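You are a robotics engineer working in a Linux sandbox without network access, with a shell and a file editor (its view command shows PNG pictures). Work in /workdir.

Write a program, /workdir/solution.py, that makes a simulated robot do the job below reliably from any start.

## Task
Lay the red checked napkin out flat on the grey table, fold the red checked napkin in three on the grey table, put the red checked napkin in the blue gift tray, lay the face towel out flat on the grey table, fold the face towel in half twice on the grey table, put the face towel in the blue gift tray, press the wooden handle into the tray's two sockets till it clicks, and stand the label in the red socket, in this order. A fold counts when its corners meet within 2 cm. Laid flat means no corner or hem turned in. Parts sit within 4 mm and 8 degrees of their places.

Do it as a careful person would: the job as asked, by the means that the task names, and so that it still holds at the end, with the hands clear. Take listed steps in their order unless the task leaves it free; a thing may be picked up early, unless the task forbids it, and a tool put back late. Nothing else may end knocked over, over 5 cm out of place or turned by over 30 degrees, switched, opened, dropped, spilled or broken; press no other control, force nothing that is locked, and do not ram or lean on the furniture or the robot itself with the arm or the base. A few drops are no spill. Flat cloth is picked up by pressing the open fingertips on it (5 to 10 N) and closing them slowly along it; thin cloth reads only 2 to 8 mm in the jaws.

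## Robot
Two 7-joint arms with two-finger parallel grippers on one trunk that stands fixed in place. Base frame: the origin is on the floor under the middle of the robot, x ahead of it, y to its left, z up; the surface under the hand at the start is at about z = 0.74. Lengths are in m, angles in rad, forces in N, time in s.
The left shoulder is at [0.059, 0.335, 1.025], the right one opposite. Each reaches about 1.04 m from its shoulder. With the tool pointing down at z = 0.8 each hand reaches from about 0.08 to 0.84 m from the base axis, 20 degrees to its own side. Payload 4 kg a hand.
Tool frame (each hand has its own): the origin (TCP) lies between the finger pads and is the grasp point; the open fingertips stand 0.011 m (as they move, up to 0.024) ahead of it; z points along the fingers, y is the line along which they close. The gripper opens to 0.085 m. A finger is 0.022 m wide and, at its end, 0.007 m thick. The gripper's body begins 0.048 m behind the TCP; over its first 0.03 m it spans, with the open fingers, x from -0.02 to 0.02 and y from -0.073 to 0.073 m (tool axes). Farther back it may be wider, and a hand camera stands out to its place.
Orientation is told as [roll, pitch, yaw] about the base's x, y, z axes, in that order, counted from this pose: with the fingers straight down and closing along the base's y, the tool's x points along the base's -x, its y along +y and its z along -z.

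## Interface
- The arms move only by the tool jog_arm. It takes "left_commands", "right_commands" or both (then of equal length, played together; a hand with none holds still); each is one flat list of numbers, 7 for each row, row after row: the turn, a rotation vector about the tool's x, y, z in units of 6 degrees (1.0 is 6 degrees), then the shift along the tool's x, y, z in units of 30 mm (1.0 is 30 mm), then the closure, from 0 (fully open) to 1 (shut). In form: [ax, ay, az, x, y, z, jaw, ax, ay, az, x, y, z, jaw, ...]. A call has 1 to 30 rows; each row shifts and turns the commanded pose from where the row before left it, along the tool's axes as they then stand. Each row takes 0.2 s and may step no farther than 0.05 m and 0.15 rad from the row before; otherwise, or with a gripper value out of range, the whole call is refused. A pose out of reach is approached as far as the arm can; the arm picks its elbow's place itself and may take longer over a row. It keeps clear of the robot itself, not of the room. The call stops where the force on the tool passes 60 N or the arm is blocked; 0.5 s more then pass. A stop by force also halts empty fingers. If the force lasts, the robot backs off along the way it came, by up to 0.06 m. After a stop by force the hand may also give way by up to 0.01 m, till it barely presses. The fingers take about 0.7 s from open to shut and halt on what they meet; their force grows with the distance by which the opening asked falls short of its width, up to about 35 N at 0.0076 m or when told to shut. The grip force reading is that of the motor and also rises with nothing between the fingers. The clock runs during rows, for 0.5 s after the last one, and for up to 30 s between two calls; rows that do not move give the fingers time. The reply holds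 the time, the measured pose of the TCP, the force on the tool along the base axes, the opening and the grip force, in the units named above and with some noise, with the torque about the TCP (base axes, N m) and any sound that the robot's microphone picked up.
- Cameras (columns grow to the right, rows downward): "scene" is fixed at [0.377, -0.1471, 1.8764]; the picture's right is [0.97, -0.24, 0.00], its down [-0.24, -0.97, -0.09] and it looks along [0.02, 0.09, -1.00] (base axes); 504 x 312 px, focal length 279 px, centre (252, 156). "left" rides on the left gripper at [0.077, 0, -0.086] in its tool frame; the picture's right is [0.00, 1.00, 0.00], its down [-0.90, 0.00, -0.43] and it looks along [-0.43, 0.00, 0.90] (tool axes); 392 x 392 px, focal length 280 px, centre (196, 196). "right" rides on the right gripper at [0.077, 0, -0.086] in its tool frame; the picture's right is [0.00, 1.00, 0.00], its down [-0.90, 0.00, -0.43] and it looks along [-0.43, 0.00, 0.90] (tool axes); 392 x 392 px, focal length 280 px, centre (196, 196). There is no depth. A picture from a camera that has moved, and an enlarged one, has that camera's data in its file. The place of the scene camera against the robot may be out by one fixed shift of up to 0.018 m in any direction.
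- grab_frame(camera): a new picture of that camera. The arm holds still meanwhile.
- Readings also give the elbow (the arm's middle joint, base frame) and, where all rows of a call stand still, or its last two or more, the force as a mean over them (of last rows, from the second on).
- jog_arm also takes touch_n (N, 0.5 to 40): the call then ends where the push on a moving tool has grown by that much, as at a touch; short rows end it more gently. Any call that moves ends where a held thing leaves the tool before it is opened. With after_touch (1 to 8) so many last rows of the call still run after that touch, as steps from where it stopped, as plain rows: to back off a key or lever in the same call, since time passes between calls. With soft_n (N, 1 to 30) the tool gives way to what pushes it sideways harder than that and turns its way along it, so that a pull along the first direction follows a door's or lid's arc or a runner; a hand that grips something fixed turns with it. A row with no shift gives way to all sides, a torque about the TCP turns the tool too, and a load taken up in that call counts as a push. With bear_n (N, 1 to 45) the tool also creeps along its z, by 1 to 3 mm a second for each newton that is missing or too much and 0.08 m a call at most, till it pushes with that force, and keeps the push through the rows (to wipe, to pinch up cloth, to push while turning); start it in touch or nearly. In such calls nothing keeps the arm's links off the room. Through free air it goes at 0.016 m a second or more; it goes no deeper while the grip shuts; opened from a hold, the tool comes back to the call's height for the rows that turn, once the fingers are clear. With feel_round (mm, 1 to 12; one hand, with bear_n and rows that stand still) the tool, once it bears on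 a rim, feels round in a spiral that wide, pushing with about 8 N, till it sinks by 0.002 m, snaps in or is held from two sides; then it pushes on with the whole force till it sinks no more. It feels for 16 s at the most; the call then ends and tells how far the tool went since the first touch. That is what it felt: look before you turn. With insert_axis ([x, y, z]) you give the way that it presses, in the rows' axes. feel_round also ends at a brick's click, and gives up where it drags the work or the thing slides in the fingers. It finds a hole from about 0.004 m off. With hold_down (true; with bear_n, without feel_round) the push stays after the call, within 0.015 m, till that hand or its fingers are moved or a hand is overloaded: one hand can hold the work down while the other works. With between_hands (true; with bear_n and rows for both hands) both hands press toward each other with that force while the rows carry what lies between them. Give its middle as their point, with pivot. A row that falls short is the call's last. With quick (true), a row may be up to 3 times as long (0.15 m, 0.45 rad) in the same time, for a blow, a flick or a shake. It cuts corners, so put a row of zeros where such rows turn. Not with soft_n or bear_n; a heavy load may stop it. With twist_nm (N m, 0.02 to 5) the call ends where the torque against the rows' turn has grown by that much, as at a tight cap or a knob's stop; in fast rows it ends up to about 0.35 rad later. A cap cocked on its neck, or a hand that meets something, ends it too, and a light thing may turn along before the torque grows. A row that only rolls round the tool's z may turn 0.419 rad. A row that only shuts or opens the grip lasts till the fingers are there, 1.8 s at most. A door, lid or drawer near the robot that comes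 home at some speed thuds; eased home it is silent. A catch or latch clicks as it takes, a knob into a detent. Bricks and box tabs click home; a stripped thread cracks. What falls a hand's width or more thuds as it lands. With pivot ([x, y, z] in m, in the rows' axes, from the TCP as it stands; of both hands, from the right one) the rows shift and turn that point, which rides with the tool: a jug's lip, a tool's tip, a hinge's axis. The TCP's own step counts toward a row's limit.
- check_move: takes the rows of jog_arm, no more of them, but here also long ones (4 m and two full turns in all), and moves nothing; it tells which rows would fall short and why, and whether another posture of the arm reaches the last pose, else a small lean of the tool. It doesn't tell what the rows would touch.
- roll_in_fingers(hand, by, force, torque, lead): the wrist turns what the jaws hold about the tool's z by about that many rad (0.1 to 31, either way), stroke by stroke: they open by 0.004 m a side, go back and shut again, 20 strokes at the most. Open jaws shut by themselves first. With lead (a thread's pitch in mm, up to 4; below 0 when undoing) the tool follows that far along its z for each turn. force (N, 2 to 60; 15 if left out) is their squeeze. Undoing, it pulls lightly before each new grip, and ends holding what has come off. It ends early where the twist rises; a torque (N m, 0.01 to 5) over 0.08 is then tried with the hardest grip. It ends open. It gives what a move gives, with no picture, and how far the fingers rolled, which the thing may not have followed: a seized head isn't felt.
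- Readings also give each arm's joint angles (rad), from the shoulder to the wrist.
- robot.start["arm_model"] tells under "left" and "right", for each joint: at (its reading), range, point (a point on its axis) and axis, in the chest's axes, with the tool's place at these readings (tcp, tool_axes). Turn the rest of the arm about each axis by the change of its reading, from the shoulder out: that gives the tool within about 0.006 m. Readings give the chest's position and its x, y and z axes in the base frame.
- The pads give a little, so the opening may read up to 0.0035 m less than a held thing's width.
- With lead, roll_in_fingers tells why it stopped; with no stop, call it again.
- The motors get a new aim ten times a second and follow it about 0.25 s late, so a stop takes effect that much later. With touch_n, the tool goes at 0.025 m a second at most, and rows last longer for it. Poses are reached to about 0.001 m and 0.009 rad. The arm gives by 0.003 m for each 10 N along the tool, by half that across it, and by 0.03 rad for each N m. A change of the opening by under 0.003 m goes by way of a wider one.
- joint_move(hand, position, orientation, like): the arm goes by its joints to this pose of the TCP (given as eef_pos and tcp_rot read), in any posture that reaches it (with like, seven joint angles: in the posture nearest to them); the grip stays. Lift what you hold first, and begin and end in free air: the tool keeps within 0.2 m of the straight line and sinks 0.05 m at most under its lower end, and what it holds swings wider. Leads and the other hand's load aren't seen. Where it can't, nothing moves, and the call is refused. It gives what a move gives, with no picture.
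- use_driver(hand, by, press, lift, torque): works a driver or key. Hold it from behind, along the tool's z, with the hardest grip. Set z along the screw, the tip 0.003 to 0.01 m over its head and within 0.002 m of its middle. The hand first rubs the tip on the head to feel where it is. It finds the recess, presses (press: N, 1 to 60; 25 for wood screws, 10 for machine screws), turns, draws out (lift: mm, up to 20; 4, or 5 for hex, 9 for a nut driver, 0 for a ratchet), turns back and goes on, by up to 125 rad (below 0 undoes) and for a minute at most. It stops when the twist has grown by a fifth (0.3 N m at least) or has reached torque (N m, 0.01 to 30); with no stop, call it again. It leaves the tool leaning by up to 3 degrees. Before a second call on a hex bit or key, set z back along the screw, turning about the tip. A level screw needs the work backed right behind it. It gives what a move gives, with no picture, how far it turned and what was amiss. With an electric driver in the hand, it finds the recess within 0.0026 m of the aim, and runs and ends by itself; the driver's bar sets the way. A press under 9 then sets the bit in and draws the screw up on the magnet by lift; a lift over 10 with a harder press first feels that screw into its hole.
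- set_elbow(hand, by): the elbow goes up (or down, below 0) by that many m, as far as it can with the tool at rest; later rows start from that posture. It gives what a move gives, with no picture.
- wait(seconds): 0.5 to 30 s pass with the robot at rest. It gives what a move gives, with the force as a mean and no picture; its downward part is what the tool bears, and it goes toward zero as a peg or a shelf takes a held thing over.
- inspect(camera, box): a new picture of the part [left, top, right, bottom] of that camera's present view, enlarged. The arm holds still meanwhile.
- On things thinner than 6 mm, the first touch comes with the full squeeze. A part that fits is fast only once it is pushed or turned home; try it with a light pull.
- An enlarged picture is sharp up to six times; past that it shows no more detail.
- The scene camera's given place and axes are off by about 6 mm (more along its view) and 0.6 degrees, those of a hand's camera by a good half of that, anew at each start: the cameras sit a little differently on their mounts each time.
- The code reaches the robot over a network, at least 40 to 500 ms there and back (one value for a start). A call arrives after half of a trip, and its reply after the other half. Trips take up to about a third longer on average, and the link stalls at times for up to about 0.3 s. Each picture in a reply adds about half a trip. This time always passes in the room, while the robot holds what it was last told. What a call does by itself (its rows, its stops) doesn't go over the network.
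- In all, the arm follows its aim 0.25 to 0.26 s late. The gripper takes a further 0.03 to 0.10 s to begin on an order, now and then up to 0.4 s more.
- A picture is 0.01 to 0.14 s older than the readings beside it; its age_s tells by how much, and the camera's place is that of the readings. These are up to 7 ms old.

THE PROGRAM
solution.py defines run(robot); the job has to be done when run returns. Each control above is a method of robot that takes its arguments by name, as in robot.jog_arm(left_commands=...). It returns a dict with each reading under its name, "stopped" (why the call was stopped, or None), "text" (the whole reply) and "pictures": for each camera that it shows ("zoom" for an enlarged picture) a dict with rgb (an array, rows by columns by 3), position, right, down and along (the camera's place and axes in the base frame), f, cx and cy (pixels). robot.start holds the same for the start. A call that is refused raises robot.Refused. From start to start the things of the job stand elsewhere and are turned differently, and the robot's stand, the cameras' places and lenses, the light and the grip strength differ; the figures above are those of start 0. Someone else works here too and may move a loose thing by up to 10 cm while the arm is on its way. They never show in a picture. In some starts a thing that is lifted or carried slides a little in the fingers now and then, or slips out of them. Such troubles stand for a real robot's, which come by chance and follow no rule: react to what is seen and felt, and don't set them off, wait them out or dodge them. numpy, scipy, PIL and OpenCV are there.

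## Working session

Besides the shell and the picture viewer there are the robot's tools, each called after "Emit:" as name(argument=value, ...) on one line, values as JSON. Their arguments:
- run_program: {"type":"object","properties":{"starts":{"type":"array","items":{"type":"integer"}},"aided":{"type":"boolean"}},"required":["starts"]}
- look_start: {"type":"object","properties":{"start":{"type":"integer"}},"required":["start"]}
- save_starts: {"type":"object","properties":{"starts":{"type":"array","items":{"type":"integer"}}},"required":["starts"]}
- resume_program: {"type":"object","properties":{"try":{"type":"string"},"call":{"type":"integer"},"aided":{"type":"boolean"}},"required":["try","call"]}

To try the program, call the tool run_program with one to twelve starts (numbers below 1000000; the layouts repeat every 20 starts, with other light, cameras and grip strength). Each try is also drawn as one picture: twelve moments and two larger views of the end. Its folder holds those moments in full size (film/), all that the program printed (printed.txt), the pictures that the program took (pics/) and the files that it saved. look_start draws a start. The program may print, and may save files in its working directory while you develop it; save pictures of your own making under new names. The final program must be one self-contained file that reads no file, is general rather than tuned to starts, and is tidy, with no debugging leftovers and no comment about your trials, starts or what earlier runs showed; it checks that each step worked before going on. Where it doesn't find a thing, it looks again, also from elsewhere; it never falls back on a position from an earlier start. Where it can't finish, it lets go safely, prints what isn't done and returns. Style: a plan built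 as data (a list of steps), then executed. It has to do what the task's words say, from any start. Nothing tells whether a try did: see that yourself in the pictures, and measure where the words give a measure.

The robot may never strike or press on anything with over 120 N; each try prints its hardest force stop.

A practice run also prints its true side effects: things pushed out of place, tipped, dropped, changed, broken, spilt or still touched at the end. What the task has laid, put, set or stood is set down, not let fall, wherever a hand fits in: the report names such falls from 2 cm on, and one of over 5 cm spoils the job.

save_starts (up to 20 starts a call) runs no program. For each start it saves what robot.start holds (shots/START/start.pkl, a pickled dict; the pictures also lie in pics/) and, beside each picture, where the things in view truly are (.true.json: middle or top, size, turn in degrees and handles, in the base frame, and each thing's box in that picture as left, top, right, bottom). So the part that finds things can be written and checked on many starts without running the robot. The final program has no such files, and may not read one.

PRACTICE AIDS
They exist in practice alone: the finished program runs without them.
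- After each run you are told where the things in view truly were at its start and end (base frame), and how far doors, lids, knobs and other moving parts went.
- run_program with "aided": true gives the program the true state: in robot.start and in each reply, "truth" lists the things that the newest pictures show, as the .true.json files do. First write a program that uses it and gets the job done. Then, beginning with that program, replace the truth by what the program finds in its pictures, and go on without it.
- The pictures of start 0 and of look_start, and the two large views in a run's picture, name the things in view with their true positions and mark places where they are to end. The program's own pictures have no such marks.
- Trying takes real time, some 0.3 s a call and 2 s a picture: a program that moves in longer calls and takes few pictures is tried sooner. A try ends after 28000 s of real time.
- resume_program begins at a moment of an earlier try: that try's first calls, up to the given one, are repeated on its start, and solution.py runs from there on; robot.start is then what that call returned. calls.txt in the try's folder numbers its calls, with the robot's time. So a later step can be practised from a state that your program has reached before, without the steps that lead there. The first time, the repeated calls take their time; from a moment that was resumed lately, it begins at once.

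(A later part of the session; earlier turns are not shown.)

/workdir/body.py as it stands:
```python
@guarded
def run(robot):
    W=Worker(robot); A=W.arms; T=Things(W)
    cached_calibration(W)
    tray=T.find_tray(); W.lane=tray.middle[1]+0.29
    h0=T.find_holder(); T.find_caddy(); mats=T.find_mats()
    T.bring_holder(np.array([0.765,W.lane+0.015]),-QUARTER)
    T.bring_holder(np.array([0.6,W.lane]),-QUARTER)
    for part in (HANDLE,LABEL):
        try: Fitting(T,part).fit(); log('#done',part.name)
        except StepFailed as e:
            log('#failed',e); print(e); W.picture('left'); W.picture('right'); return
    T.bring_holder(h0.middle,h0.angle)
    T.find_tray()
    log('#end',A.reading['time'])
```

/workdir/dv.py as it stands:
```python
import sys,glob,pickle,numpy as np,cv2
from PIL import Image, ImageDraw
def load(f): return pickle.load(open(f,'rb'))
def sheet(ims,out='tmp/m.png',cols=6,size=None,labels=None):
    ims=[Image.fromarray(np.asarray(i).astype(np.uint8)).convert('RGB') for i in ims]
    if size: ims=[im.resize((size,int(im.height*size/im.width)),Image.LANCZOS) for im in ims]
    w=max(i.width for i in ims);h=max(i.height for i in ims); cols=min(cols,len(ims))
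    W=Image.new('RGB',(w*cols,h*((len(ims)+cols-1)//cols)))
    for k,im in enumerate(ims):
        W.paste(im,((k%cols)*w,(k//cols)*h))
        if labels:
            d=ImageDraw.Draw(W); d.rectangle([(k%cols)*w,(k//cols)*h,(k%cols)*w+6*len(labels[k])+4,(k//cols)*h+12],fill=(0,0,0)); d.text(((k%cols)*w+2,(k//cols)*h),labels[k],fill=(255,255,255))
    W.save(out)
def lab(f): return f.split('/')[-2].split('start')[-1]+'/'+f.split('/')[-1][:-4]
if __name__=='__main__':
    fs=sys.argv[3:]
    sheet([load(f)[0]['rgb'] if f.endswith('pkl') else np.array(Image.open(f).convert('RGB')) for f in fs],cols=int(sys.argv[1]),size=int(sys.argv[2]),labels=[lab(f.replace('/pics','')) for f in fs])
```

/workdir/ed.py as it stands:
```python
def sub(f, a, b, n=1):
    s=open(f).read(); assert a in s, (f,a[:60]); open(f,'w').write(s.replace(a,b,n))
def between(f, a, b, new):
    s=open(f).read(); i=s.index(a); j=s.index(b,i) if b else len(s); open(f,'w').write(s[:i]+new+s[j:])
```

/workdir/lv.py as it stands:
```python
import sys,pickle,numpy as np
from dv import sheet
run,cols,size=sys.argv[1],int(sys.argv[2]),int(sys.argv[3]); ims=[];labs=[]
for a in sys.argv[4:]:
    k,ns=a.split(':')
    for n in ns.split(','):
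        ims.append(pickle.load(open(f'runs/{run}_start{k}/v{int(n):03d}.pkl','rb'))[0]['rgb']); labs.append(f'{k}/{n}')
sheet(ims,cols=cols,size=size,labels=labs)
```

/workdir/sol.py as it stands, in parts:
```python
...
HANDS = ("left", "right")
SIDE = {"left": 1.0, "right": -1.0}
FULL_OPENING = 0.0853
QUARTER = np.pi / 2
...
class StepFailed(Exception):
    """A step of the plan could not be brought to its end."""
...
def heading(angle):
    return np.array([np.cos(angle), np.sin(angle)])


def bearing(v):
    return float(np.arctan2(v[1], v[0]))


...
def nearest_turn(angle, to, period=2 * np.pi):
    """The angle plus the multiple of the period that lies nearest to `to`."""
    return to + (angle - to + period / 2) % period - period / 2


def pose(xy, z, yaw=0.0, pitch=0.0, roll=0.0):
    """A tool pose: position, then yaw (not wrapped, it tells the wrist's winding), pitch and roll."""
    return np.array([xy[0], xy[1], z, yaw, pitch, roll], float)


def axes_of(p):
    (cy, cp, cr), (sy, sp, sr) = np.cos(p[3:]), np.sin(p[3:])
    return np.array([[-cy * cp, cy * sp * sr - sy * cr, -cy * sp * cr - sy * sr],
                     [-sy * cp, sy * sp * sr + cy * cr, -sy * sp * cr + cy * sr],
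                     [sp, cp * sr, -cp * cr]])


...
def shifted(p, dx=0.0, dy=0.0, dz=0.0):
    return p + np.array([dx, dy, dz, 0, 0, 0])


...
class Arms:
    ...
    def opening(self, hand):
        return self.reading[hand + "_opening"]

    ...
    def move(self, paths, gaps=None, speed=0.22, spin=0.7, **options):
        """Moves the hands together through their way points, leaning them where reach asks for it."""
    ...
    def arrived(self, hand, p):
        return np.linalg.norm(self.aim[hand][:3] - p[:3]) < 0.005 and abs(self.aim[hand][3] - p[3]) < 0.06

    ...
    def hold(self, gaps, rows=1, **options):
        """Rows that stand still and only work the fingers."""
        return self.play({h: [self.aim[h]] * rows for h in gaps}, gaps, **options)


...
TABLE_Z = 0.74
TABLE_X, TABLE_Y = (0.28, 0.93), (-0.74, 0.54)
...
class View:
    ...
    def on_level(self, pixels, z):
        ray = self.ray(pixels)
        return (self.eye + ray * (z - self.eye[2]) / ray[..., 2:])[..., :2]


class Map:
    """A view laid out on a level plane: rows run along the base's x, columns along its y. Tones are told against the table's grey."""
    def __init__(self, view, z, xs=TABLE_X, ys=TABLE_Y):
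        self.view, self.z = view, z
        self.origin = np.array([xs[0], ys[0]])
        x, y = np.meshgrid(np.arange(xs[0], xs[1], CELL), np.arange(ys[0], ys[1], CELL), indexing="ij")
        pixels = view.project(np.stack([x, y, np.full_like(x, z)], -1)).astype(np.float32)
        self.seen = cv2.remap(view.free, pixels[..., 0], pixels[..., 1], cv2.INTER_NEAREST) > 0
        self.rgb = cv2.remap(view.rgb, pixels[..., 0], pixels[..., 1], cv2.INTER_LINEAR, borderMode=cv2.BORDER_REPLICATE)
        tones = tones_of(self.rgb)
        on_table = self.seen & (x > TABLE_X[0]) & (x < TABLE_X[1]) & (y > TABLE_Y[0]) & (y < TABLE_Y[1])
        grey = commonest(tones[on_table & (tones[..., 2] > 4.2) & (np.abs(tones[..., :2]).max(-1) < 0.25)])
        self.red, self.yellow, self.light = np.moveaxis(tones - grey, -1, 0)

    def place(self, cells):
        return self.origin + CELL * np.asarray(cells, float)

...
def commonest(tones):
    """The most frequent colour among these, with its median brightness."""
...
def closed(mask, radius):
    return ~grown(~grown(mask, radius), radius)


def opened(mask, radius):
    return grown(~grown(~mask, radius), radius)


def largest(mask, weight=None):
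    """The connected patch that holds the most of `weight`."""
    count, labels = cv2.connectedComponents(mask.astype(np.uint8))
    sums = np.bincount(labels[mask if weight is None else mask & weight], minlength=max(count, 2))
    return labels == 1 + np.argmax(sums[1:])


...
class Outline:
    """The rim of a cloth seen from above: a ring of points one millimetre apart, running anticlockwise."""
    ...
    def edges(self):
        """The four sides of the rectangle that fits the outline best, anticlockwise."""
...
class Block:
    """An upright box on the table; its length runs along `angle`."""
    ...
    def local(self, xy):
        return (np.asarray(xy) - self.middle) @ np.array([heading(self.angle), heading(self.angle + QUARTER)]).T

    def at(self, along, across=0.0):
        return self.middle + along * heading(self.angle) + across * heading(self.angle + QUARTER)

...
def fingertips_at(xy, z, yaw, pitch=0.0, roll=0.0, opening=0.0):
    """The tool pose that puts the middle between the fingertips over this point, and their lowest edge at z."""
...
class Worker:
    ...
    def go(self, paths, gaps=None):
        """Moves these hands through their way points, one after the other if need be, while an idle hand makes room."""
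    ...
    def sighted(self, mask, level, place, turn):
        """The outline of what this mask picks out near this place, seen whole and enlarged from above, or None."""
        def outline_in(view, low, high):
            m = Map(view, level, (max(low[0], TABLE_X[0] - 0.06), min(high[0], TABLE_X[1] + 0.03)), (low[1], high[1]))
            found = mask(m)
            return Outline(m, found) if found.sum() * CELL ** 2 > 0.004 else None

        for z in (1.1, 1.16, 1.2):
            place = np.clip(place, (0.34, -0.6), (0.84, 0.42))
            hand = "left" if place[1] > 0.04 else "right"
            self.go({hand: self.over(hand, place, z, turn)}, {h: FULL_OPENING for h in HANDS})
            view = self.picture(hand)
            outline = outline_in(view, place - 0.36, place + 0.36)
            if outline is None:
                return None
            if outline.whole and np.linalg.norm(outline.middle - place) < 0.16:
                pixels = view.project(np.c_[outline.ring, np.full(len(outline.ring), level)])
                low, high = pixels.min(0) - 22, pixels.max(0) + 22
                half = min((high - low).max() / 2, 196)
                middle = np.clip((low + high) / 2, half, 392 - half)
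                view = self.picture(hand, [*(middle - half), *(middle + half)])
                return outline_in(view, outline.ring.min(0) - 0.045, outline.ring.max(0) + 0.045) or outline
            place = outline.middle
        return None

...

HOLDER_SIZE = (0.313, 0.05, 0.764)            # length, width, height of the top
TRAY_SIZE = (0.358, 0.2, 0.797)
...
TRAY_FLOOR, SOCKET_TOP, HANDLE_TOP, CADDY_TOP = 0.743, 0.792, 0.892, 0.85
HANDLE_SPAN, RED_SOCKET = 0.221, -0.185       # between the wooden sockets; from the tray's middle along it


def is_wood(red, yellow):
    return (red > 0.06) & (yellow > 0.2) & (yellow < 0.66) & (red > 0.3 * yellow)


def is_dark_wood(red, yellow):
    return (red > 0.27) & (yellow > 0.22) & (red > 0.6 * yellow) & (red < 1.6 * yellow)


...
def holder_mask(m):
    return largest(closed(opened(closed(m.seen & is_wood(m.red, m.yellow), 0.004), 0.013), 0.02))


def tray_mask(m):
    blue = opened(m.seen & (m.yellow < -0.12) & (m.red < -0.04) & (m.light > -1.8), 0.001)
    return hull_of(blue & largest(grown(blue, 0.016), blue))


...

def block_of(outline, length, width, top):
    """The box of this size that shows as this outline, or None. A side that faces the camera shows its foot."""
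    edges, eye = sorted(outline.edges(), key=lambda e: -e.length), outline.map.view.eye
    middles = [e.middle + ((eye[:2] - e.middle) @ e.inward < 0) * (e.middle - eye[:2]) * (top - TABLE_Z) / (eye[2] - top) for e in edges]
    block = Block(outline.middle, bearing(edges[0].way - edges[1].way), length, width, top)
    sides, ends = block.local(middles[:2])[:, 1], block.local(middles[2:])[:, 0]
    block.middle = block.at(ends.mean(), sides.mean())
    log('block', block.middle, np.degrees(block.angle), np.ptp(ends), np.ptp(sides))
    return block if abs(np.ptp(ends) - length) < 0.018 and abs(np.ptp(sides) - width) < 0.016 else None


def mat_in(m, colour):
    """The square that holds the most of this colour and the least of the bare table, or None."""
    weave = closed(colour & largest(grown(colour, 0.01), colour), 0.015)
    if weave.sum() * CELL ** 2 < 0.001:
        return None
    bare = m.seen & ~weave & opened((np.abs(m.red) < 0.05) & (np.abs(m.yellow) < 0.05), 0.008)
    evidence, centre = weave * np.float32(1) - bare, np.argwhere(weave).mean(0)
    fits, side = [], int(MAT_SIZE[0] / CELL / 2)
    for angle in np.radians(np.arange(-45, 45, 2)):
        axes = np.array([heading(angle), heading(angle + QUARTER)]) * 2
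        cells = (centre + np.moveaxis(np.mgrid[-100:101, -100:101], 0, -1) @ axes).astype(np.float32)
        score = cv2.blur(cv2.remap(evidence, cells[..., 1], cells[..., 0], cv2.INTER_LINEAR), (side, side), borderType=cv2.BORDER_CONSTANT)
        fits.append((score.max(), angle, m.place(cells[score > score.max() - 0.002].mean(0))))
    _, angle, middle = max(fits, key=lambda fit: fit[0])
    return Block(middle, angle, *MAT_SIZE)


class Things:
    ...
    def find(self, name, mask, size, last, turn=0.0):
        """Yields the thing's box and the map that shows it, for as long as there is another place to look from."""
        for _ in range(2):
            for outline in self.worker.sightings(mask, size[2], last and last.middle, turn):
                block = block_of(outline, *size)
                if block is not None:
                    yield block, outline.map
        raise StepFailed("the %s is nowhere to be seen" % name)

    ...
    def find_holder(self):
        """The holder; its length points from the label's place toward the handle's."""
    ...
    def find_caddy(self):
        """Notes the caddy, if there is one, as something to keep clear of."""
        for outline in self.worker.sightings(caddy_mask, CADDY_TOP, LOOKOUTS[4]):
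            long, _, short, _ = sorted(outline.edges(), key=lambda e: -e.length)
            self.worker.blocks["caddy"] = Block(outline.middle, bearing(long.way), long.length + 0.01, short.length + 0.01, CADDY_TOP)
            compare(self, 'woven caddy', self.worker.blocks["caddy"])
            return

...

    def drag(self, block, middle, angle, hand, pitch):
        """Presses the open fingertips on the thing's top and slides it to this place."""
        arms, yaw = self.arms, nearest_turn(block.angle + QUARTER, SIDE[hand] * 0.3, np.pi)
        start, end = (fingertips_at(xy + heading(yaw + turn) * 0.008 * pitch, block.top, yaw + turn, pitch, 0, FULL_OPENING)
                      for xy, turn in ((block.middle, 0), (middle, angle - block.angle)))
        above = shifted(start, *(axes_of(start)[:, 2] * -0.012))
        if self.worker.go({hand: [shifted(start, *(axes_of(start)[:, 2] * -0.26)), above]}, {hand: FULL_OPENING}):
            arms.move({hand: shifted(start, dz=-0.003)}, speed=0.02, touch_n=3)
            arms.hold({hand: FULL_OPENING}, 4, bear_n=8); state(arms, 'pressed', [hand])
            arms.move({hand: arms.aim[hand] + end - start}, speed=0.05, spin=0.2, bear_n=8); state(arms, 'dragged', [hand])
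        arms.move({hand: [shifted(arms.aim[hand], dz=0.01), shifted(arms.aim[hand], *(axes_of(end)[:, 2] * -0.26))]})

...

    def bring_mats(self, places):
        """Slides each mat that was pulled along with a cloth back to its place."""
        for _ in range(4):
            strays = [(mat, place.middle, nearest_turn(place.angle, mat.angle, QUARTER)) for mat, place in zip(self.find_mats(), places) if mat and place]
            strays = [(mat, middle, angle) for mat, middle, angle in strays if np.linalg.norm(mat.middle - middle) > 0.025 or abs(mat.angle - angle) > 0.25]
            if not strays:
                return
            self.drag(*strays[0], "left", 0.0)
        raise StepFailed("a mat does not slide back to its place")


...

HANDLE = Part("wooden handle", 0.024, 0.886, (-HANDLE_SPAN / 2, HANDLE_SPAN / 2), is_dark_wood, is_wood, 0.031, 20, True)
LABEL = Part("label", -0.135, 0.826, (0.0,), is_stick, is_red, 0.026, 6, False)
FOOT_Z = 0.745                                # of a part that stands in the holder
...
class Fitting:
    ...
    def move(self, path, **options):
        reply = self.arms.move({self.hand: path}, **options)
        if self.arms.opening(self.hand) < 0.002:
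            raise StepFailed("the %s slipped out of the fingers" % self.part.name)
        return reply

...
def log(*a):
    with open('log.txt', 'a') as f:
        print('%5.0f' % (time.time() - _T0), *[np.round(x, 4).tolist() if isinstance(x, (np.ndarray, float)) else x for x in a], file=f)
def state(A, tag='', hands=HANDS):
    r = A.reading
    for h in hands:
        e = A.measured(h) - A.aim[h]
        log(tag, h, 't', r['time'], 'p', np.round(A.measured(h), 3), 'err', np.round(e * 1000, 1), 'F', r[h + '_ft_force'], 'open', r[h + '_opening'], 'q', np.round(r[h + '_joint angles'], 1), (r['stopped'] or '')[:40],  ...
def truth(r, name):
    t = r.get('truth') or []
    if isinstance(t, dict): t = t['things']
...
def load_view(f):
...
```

View /workdir/runs/026_start11/film.png

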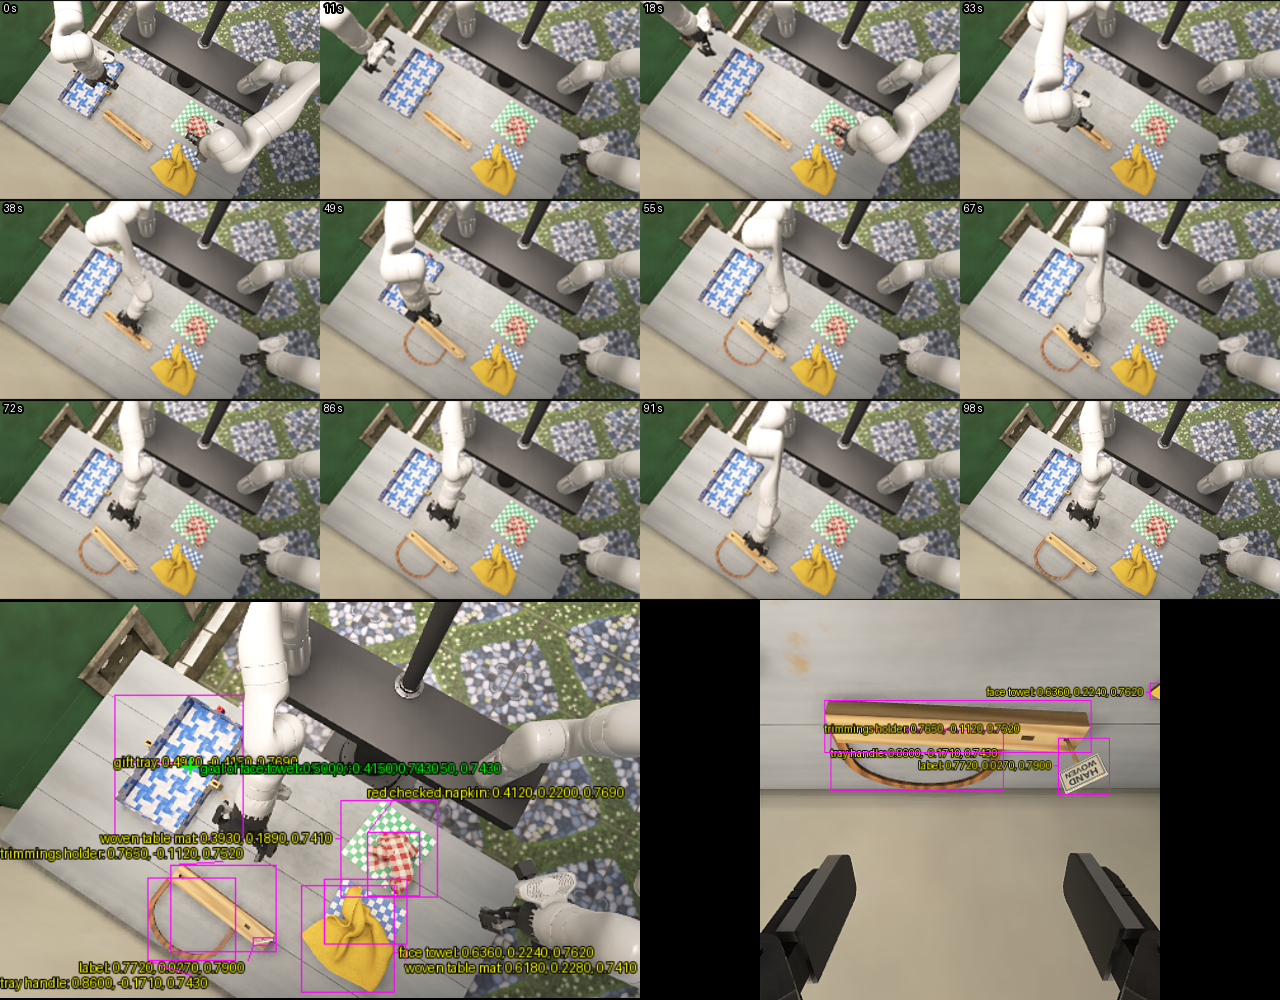

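```bash
cd /workdir; python3 lv.py 026 8 240 0:1,2,3,4,5,6,7,8,9,10,11,12,13,14,15,16 11:1,2,3,4,5,6,7,8,9,10,11,12,13,14,15,16 5:1,2,3,4,5,6,7,8,9,10,11,12,13,14,15,16
```

```text
(no output)
```

View /workdir/tmp/m.png

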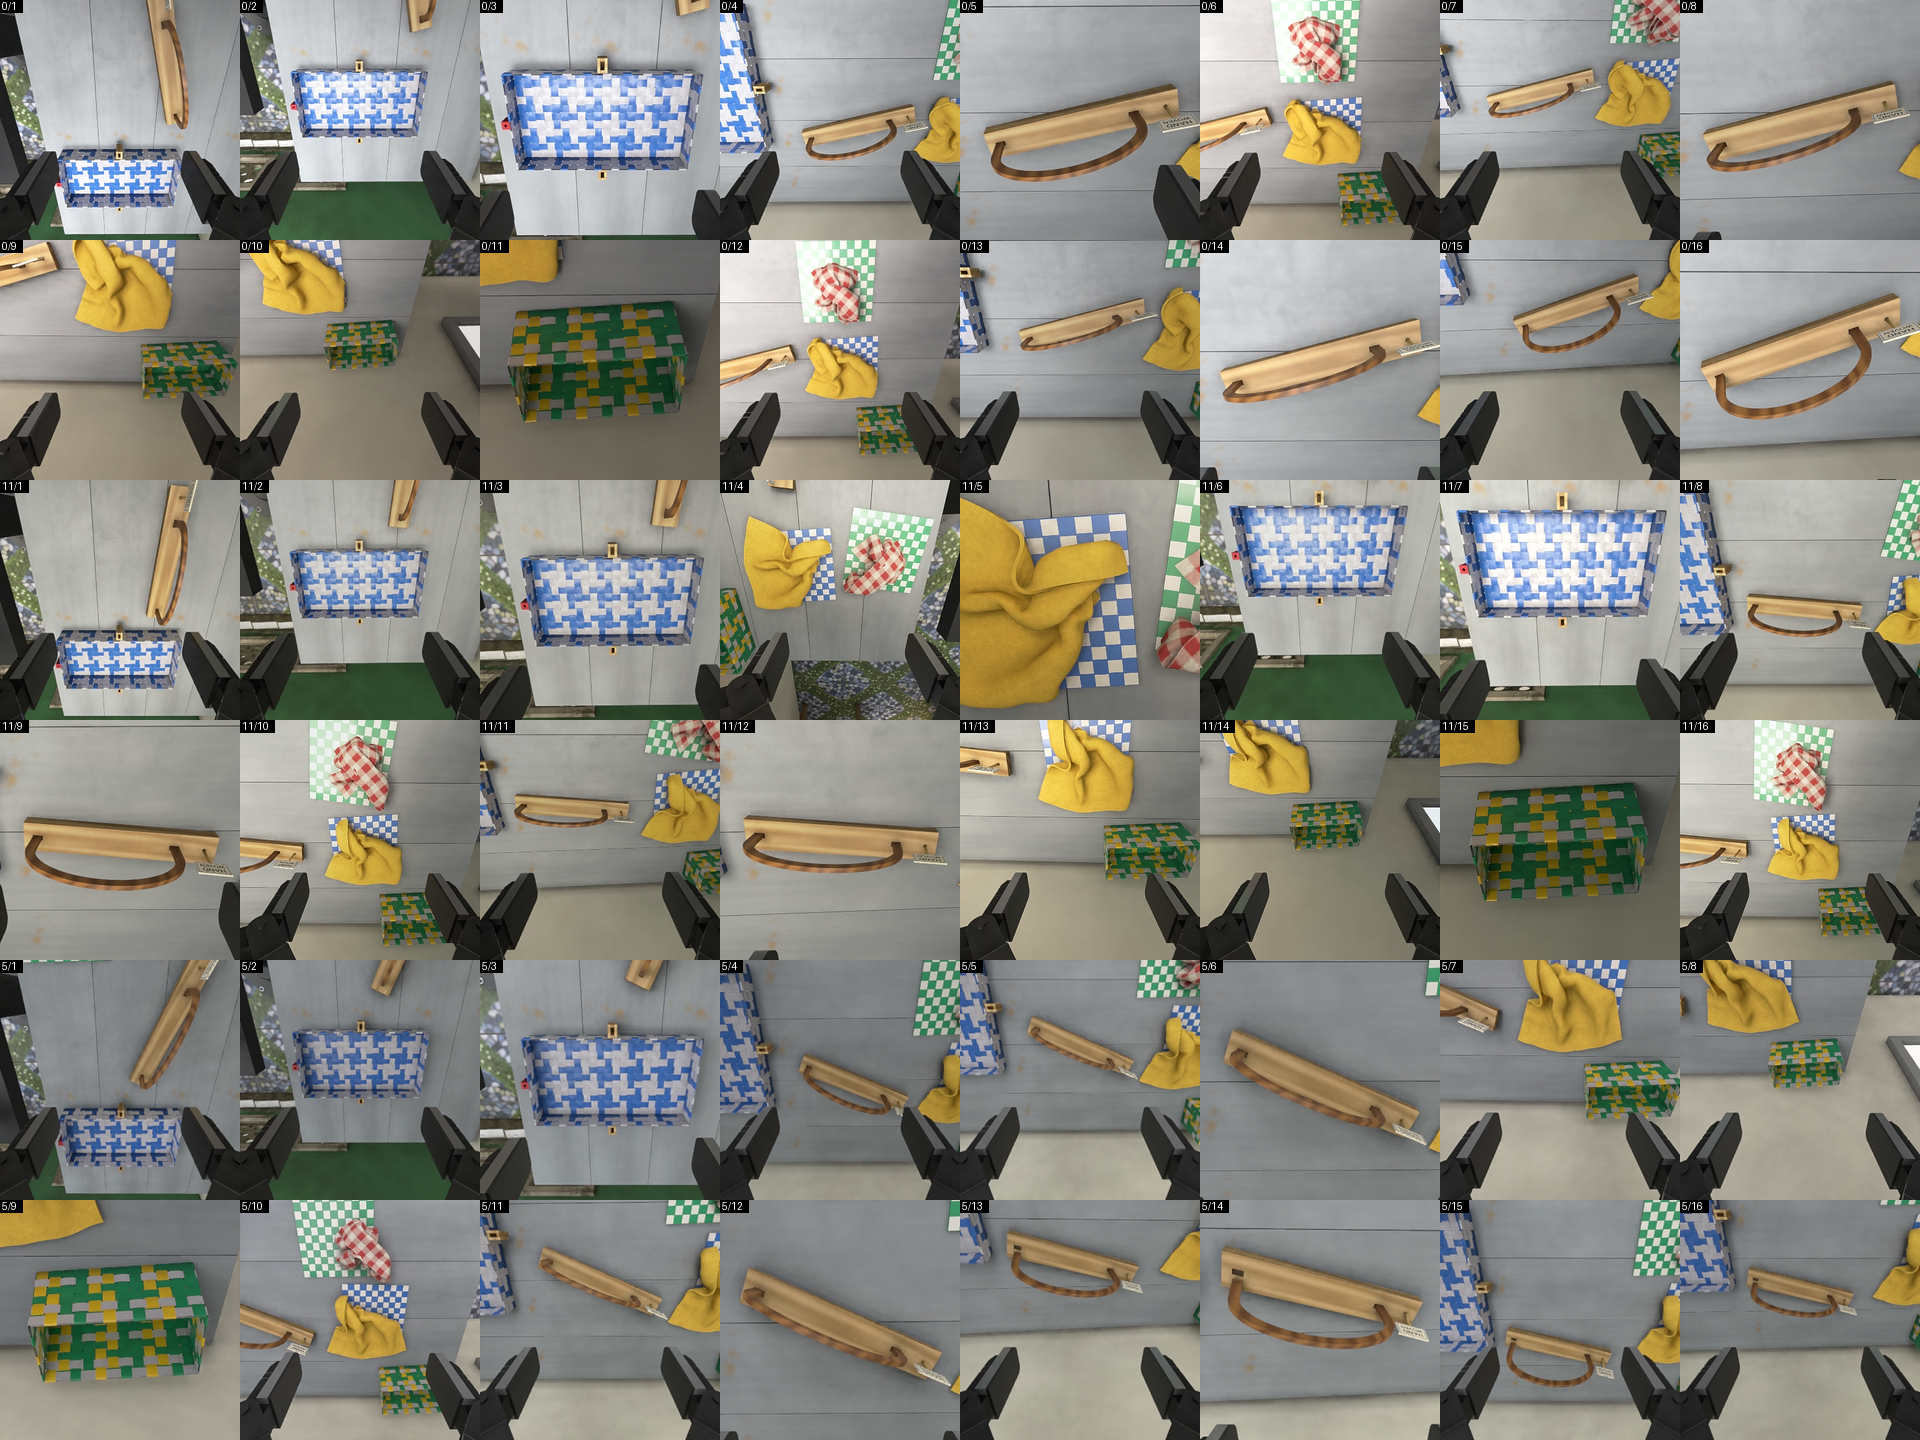

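```bash
cd /workdir; cat > t22.py <<'E'
from sol import *
import sol
from dv import sheet
ims=[]
for k,n in ((0,5),(11,9),(5,6),(5,14),(0,14),(0,8)):
    v,r=load_view(f'runs/026_start{k}/v{n:03d}.pkl'); m=Map(v,0.764,(0.52,0.8),(-0.32,0.16)); c=holder_mask(m)
    w=is_wood(m.red,m.yellow); print(k,n,np.percentile(m.red[c],[1,10,50,90,99]).round(2),np.percentile(m.yellow[c],[1,10,50,90,99]).round(2))
    ims+=[m.rgb,np.dstack([w*255,c*255,is_dark_wood(m.red,m.yellow)*255])]
sheet(ims,cols=4)
E
python3 t22.py
```

```text
0 5 [0.14 0.17 0.21 0.24 0.38] [0.22 0.31 0.34 0.4  0.53]
11 9 [0.14 0.17 0.21 0.24 0.37] [0.23 0.32 0.36 0.4  0.52]
5 6 [0.04 0.2  0.23 0.34 0.38] [0.02 0.32 0.37 0.42 0.49]
5 14 [0.16 0.2  0.22 0.25 0.39] [0.22 0.33 0.37 0.42 0.48]
0 14 [0.13 0.17 0.21 0.31 0.39] [0.2  0.28 0.3  0.36 0.53]
0 8 [0.12 0.16 0.21 0.29 0.38] [0.15 0.29 0.32 0.38 0.54]
```

View /workdir/tmp/m.png

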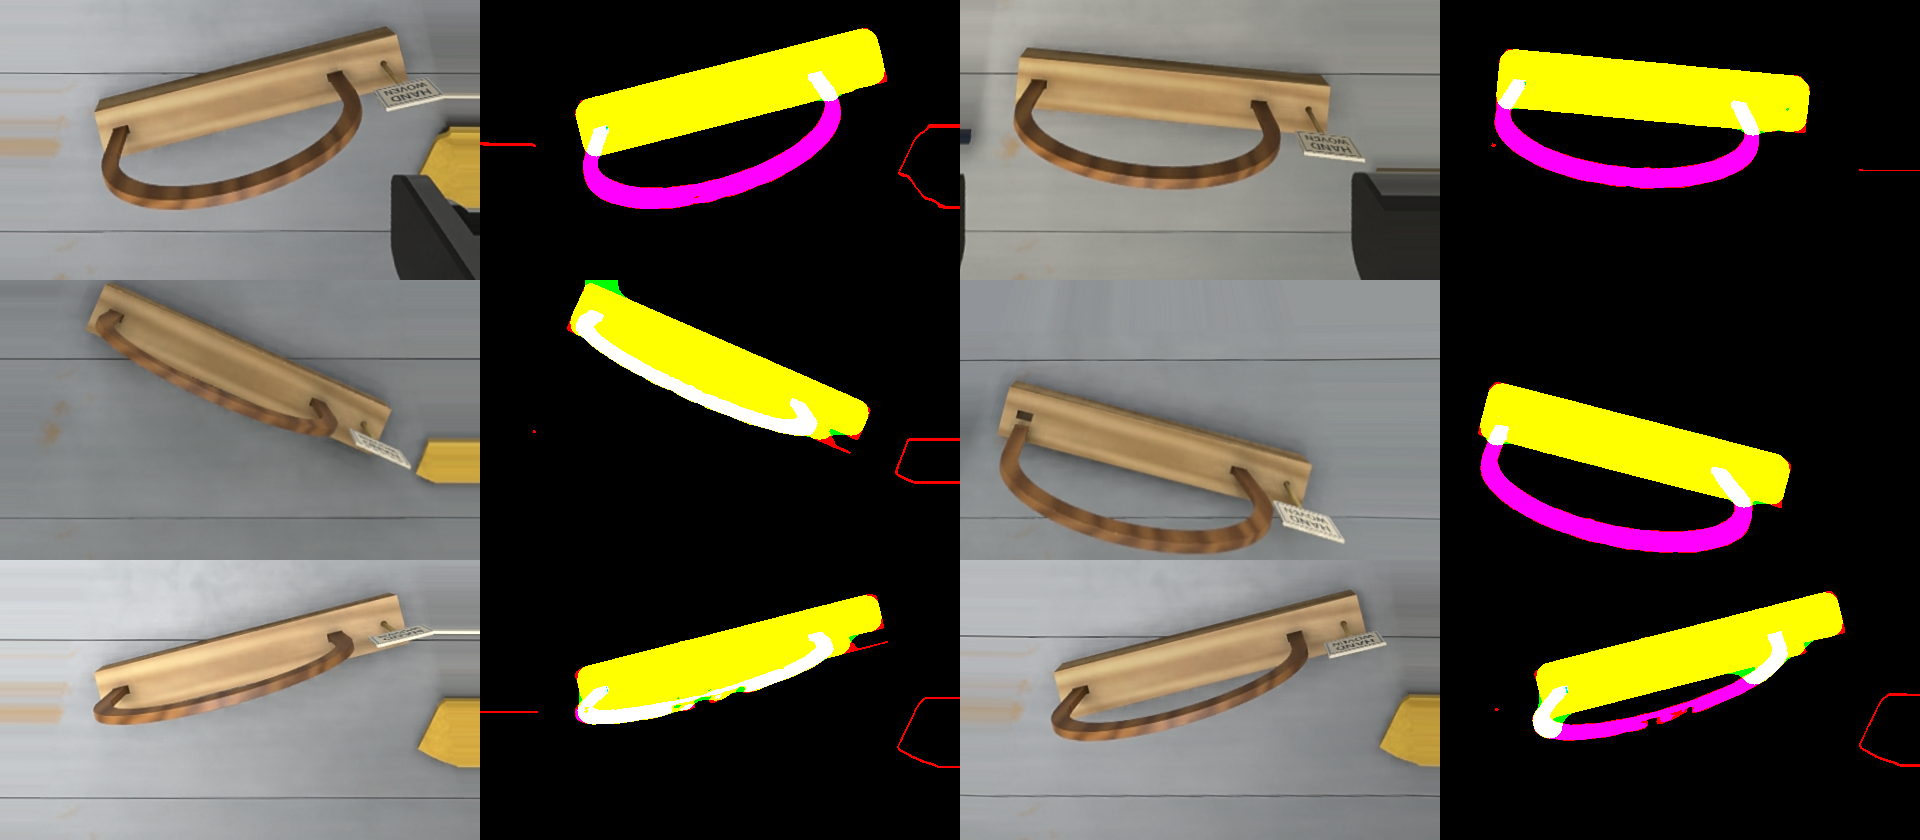

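```bash
cd /workdir; cat > t22.py <<'E'
from sol import *
import sol
from dv import sheet
sol.log=lambda *a: print('   ',*[np.round(x,4) if isinstance(x,(np.ndarray,float)) else x for x in a])
ims=[]
for k,n in ((0,5),(11,9),(5,14)):
    v,r=load_view(f'runs/026_start{k}/v{n-1:03d}.pkl'); m=Map(v,0.764,(0.22,0.86),(-0.48,0.24)); c=holder_mask(m); o=Outline(m,c); block_of(o,*HOLDER_SIZE)
    v,r=load_view(f'runs/026_start{k}/v{n:03d}.pkl'); m=Map(v,0.764,*np.column_stack([o.ring.min(0)-0.045,o.ring.max(0)+0.045])); c=holder_mask(m); o=Outline(m,c); block_of(o,*HOLDER_SIZE)
    print([(e.length,e.middle) for e in o.edges()])
    ims+=[m.rgb,np.dstack([m.seen*255,c*255,is_wood(m.red,m.yellow)*255])]
sheet(ims,cols=4)
E
python3 t22.py
```

```text
    block [ 0.6176 -0.0687] -75.754 0.3093 0.0464
    block [ 0.6393 -0.1563] -75.9839 0.1312 0.0456
[(0.13650897370104056, array([ 0.60642269, -0.16563905])), (0.056593844814629625, array([ 0.64966127, -0.22125479])), (0.12922656039945743, array([ 0.66069769, -0.14796702])), (0.05780394738050884, array([ 0.61745911, -0.09235127]))]
    block [ 0.6169 -0.1081] -95.6046 0.3097 0.0465
    block [ 0.6162 -0.1175] -95.9133 0.2918 0.0478
[(0.056299914462392533, array([ 0.59573653, -0.26208756])), (0.29057046304698864, array([ 0.64003918, -0.11912552])), (0.061155544449290354, array([0.62578581, 0.02813518])), (0.292998821256526, array([ 0.58148316, -0.11482686]))]
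    block [ 0.6901 -0.1266] -104.5436 0.3096 0.0484
    block [ 0.7038 -0.0766] 74.9755 0.0765 0.0505
[(0.057617748264845545, array([ 0.68874196, -0.11761395])), (0.08685551283813799, array([ 0.72825004, -0.08298887])), (0.05999416879881048, array([ 0.7099723 , -0.03868671])), (0.07661594797669571, array([ 0.67046422, -0.0733118 ]))]
```

View /workdir/tmp/m.png

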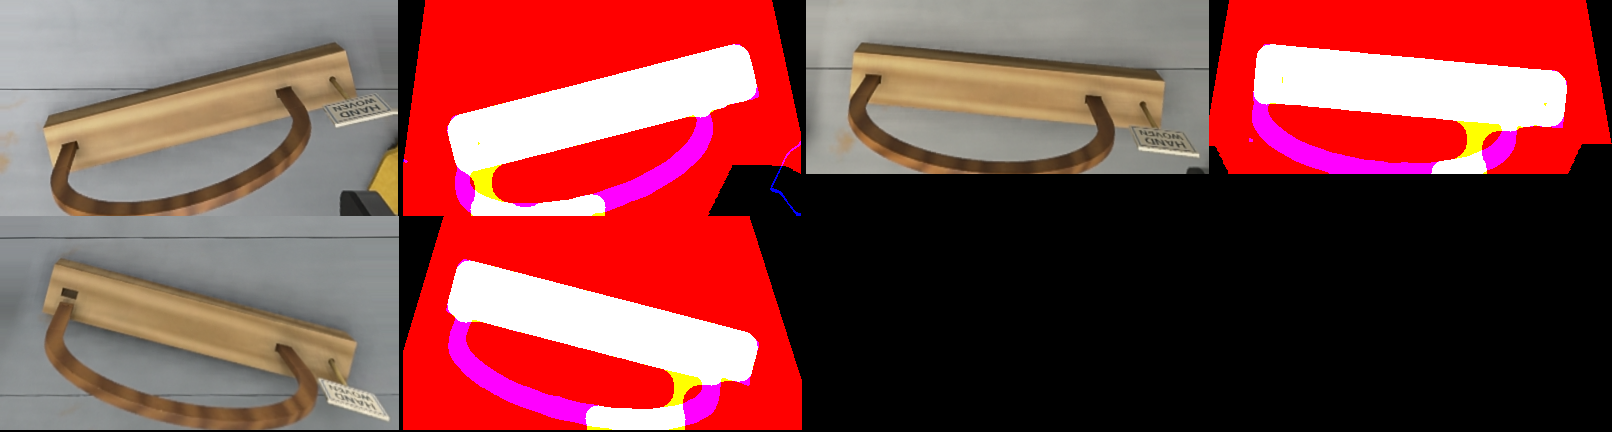

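```bash
cd /workdir; cat > p1.py <<'E'
from ed import *
f='src/45_worker.py'
sub(f,'''                return outline_in(view, outline.ring.min(0) - 0.045, outline.ring.max(0) + 0.045) or outline
''','''                sharper = outline_in(view, outline.ring.min(0) - 0.045, outline.ring.max(0) + 0.045)
                return sharper if sharper and sharper.whole else outline
''')
f='src/20_view.py'
sub(f,'''        on_table = self.seen & (x > TABLE_X[0]) & (x < TABLE_X[1]) & (y > TABLE_Y[0]) & (y < TABLE_Y[1])
        grey = commonest(tones[on_table &''','''        x, y = (e + (v - e) * (view.eye[2] - TABLE_Z) / (view.eye[2] - z) for v, e in zip((x, y), view.eye))
        self.over_table = self.seen & (x > TABLE_X[0]) & (x < TABLE_X[1]) & (y > TABLE_Y[0]) & (y < TABLE_Y[1])
        grey = commonest(tones[self.over_table &''')
f='src/47_things.py'
sub(f,'''    return largest(closed(opened(closed(m.seen & is_wood(m.red, m.yellow), 0.004), 0.013), 0.02))''','''    return largest(opened(closed(m.seen & is_wood(m.red, m.yellow), 0.004), 0.013))''')
sub(f,'(red > 0.06) & (yellow > 0.2) & (yellow < 0.66)','(red > 0.06) & (yellow > 0.17) & (yellow < 0.66)')
sub(f,'blue = opened(m.seen & (m.yellow < -0.12)','blue = opened(m.over_table & (m.yellow < -0.12)')
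between(f,'def block_of(','def mat_in(','''def block_of(outline, top):
    """The box of this height that shows as this outline. A side that faces the camera shows its foot."""
    edges, eye = sorted(outline.edges(), key=lambda e: -e.length), outline.map.view.eye
    away = [(eye[:2] - e.middle) @ e.inward for e in edges]
    middles = [e.middle + (a < 0) * (e.middle - eye[:2]) * (top - TABLE_Z) / (eye[2] - top) for e, a in zip(edges, away)]
    frame = Block(outline.middle, bearing(edges[np.argmin(away[:2])].way), 0, 0, top)
    sides, ends = frame.local(middles[:2])[:, 1], frame.local(middles[2:])[:, 0]
    log('block', frame.at(ends.mean(), sides.mean()), np.degrees(frame.angle), np.ptp(ends), np.ptp(sides))
    return Block(frame.at(ends.mean(), sides.mean()), frame.angle, np.ptp(ends), np.ptp(sides), top)


''')
sub(f,'''                block = block_of(outline, *size)
                if block is not None:
                    yield block, outline.map
''','''                block = block_of(outline, size[2])
                if abs(block.length - size[0]) < 0.015 and abs(block.width - size[1]) < 0.02:
                    yield Block(block.at(0, min(0.0, size[1] - block.width) / 2), block.angle, *size), outline.map
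''')
sub(f,'''            long, _, short, _ = sorted(outline.edges(), key=lambda e: -e.length)
            self.worker.blocks["caddy"] = Block(outline.middle, bearing(long.way), long.length + 0.01, short.length + 0.01, CADDY_TOP)
''','''            self.worker.blocks["caddy"] = block_of(outline, CADDY_TOP)
''')
between(f,'    def drag(self','    def bring_mats(','''    def slide_holder(self, holder, middle, angle, loaded):
        """Slides the holder over the table: by the legs of the handle while that stands in it, else by its body."""
        def drawn_back(p, by):
            return shifted(p, *(axes_of(p)[:, 2] * -by))

        def carried(p, share):
            frame = Block(holder.middle + (middle - holder.middle) * share, holder.angle + (angle - holder.angle) * share, *HOLDER_SIZE)
            return pose(frame.at(*holder.local(p[:2])), p[2], p[3] + frame.angle - holder.angle, p[4])

        arms, yaw = self.arms, nearest_turn(holder.angle, -QUARTER, np.pi)
        if loaded:
            legs = [holder.at(HANDLE_SEAT) + heading(yaw) * HANDLE_SPAN / 2 * -SIDE[h] for h in HANDS]
            poses, gap = {h: pose(leg, holder.top + 0.031, yaw + QUARTER, -0.78) for h, leg in zip(HANDS, legs)}, 0.028
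        else:
            poses, gap = {"right": fingertips_at(holder.middle, TABLE_Z + 0.005, yaw, opening=holder.width)}, FULL_OPENING
        gaps = {h: gap for h in poses}
        if self.worker.go({h: [drawn_back(p, 0.22), drawn_back(p, 0.04)] for h, p in poses.items()}, gaps):
            arms.move(poses, speed=0.025, touch_n=4)
            if all(arms.arrived(h, p) for h, p in poses.items()):
                arms.hold({h: 0 for h in poses}, 4); state(arms, 'gripped', list(poses))
                if all(arms.opening(h) > 0.008 for h in poses):
                    arms.move({h: [carried(p, share) for share in (0.33, 0.67, 1)] for h, p in poses.items()}, speed=0.06, spin=0.2)
                    state(arms, 'slid', list(poses))
                arms.hold(gaps, 3)
        arms.move({h: [drawn_back(arms.aim[h], 0.05), shifted(drawn_back(arms.aim[h], 0.1), dz=0.1)] for h in poses}, speed=0.12)

    def bring_holder(self, middle, angle, loaded):
        """Slides the holder to this place, until it is seen there."""
        for _ in range(5):
            holder = self.find_holder()
            angle = nearest_turn(angle, holder.angle, np.pi)
            if np.linalg.norm(holder.middle - middle) < 0.012 and abs(holder.angle - angle) < 0.08:
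                return
            self.slide_holder(holder, middle, angle, loaded)
            self.holder = Block(middle, angle, *HOLDER_SIZE)
        raise StepFailed("the holder does not slide to where it should")

    def slide_mat(self, mat, middle, angle):
        """Presses the open fingertips on the mat and draws it to this place."""
        arms, hand = self.arms, "left"
        start = fingertips_at(mat.middle, mat.top, 0.5, opening=FULL_OPENING)
        if self.worker.go({hand: [shifted(start, dz=0.2), shifted(start, dz=0.012)]}, {hand: FULL_OPENING}):
            arms.move({hand: shifted(start, dz=-0.003)}, speed=0.02, touch_n=3)
            arms.hold({hand: FULL_OPENING}, 4, bear_n=8)
            arms.move({hand: arms.aim[hand] + pose(middle - mat.middle, 0, angle - mat.angle)}, speed=0.03, spin=0.2, bear_n=8)
        arms.move({hand: shifted(arms.aim[hand], dz=0.15)})

''')
sub(f,'self.drag(*strays[0], "left", 0.0)','self.slide_mat(*strays[0])')
sub(f,'''HANDLE_SPAN, RED_SOCKET = 0.221, -0.185       # between the wooden sockets; from the tray's middle along it
''','''HANDLE_SPAN = 0.221                           # between its legs, and between the wooden sockets
RED_SOCKET = -0.185                           # from the tray's middle, along it
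HANDLE_SEAT, LABEL_SEAT = 0.024, -0.135       # from the holder's middle, along it
''')
sub(f,'HOLDER_SIZE = (0.313, 0.05, 0.764)','HOLDER_SIZE = (0.313, 0.049, 0.764)')
f='src/60_fitting.py'
sub(f,'"wooden handle", 0.024,','"wooden handle", HANDLE_SEAT,')
sub(f,'"label", -0.135,','"label", LABEL_SEAT,')
f='body.py'
sub(f,'W.lane+0.015]),-QUARTER)','W.lane+0.015]),-QUARTER,True)')
sub(f,'[0.6,W.lane]),-QUARTER)','[0.61,W.lane+0.015]),-QUARTER,True)')
sub(f,'h0.middle,h0.angle)','h0.middle,h0.angle,False)')
E
python3 p1.py; ./build.sh body.py;  cat > t22.py <<'E'
from sol import *
import sol,glob,json
sol.log=lambda *a: None
for k in (0,2,5,7,9,11):
  for f in sorted(glob.glob(f'runs/026_start{k}/v*.pkl'))[:20]:
    v,r=load_view(f)
    if v.f<300: continue
    c0=v.on_level(np.array([196,196.]),0.76)
    for name,mask,size in (('trimmings holder',holder_mask,HOLDER_SIZE),('gift tray',tray_mask,TRAY_SIZE),('woven caddy',caddy_mask,(0.21,0.11,0.85))):
        m=Map(v,size[2],*np.column_stack([c0-0.25,c0+0.25])); c=mask(m)
        if c.sum()<4000: continue
        o=Outline(m,c)
        if not o.whole: continue
        b=block_of(o,size[2]); t=truth(r,name); mid=b.at(0,min(0,size[1]-b.width)/2)
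        print(k,f[-7:-4],name,round(b.length,3),round(b.width,3),mid.round(3),t and (np.round((mid-t[0]['centre'][:2])*1000,1),round(np.degrees(nearest_turn(b.angle-np.radians(t[0]['yaw']),0,QUARTER)),1)))
E
python3 t22.py
```

```text
0 003 gift tray 0.353 0.192 [ 0.5   -0.417] (array([ 8.1, -2.1]), np.float64(-0.1))
0 005 trimmings holder 0.311 0.048 [ 0.618 -0.069] (array([0.6, 0.2]), np.float64(0.4))
0 008 trimmings holder 0.314 0.048 [ 0.618 -0.071] (array([ 1.1, -1.8]), np.float64(0.4))
0 011 woven caddy 0.202 0.099 [0.84  0.395] []
0 014 trimmings holder 0.313 0.059 [ 0.619 -0.071] (array([ 1.8, -2.1]), np.float64(0.4))
0 016 trimmings holder 0.31 0.048 [ 0.707 -0.075] (array([-0.1, -1.2]), np.float64(0.3))
0 018 trimmings holder 0.31 0.048 [ 0.729 -0.085] (array([ 0.1, -0.3]), np.float64(0.3))
0 020 trimmings holder 0.311 0.048 [ 0.752 -0.099] (array([-0.6, -1. ]), np.float64(-0.0))
2 003 gift tray 0.353 0.192 [ 0.5   -0.416] (array([ 7.5, -0.8]), np.float64(-0.2))
2 006 trimmings holder 0.311 0.048 [ 0.718 -0.111] (array([-0.7,  1.6]), np.float64(-0.1))
2 009 trimmings holder 0.311 0.048 [ 0.718 -0.111] (array([-0.9,  1.7]), np.float64(-0.1))
2 012 trimmings holder 0.31 0.048 [ 0.718 -0.112] (array([-0.7,  1.5]), np.float64(-0.0))
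2 015 trimmings holder 0.311 0.048 [ 0.718 -0.111] []
2 018 woven caddy 0.198 0.099 [0.839 0.396] []
5 003 gift tray 0.354 0.194 [ 0.5   -0.417] (array([ 8. , -2.1]), np.float64(-0.1))
5 006 trimmings holder 0.309 0.062 [ 0.609 -0.083] (array([ 0.4, -1.7]), np.float64(0.4))
5 009 woven caddy 0.203 0.1 [0.841 0.393] []
5 012 trimmings holder 0.309 0.056 [ 0.609 -0.083] (array([ 0.1, -1.7]), np.float64(0.4))
5 014 trimmings holder 0.311 0.049 [ 0.69  -0.126] (array([-0.1, -1.2]), np.float64(0.5))
5 017 trimmings holder 0.311 0.049 [ 0.69  -0.126] (array([-0.4, -1.4]), np.float64(0.5))
5 019 trimmings holder 0.312 0.049 [ 0.725 -0.122] (array([-0.4, -1.3]), np.float64(-0.2))
7 003 gift tray 0.353 0.194 [ 0.5   -0.415] (array([ 7.7, -0.1]), np.float64(-0.1))
7 006 trimmings holder 0.311 0.049 [ 0.643 -0.069] (array([0.8, 0.8]), np.float64(-0.5))
7 009 woven caddy 0.197 0.1 [0.839 0.395] []
7 012 trimmings holder 0.31 0.068 [ 0.643 -0.07 ] (array([ 0.9, -0.1]), np.float64(-0.4))
7 015 trimmings holder 0.311 0.049 [ 0.643 -0.069] (array([0.7, 0.8]), np.float64(-0.4))
7 017 trimmings holder 0.311 0.049 [ 0.709 -0.084] (array([0.3, 0.3]), np.float64(-0.5))
7 019 trimmings holder 0.311 0.049 [ 0.742 -0.096] (array([0.1, 0.3]), np.float64(-0.4))
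9 003 gift tray 0.354 0.194 [ 0.5   -0.416] (array([ 7.5, -0.6]), np.float64(0.2))
9 005 trimmings holder 0.311 0.049 [ 0.556 -0.07 ] (array([0.2, 0.9]), np.float64(0.3))
9 008 woven caddy 0.201 0.099 [0.838 0.394] []
9 011 trimmings holder 0.315 0.063 [ 0.557 -0.074] (array([ 1.2, -2.9]), np.float64(0.3))
9 013 trimmings holder 0.311 0.049 [ 0.676 -0.086] (array([ 0.7, -0. ]), np.float64(0.4))
9 015 trimmings holder 0.311 0.049 [ 0.729 -0.097] (array([0.5, 0.5]), np.float64(0.0))
9 017 trimmings holder 0.311 0.049 [ 0.761 -0.109] (array([ 1. , -0.3]), np.float64(-0.1))
9 019 trimmings holder 0.311 0.049 [ 0.761 -0.109] (array([ 0.8, -0.1]), np.float64(-0.2))
11 003 gift tray 0.353 0.192 [ 0.5   -0.418] (array([ 8. , -2.5]), np.float64(-0.1))
11 005 gift tray 0.166 0.085 [0.566 0.213] (array([ 74.4, 627.8]), np.float64(4.1))
11 007 gift tray 0.353 0.196 [ 0.5   -0.416] (array([ 8.2, -0.7]), np.float64(-0.3))
11 009 trimmings holder 0.311 0.048 [ 0.617 -0.108] (array([ 0.8, -1. ]), np.float64(-0.4))
11 012 trimmings holder 0.312 0.048 [ 0.617 -0.108] (array([ 0.6, -1.4]), np.float64(-0.4))
11 015 woven caddy 0.202 0.099 [0.839 0.395] []
11 018 trimmings holder 0.31 0.063 [ 0.617 -0.109] (array([ 1.3, -1.9]), np.float64(-0.4))
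11 020 trimmings holder 0.312 0.048 [ 0.672 -0.109] (array([ 0.7, -0.7]), np.float64(-0.3))
```

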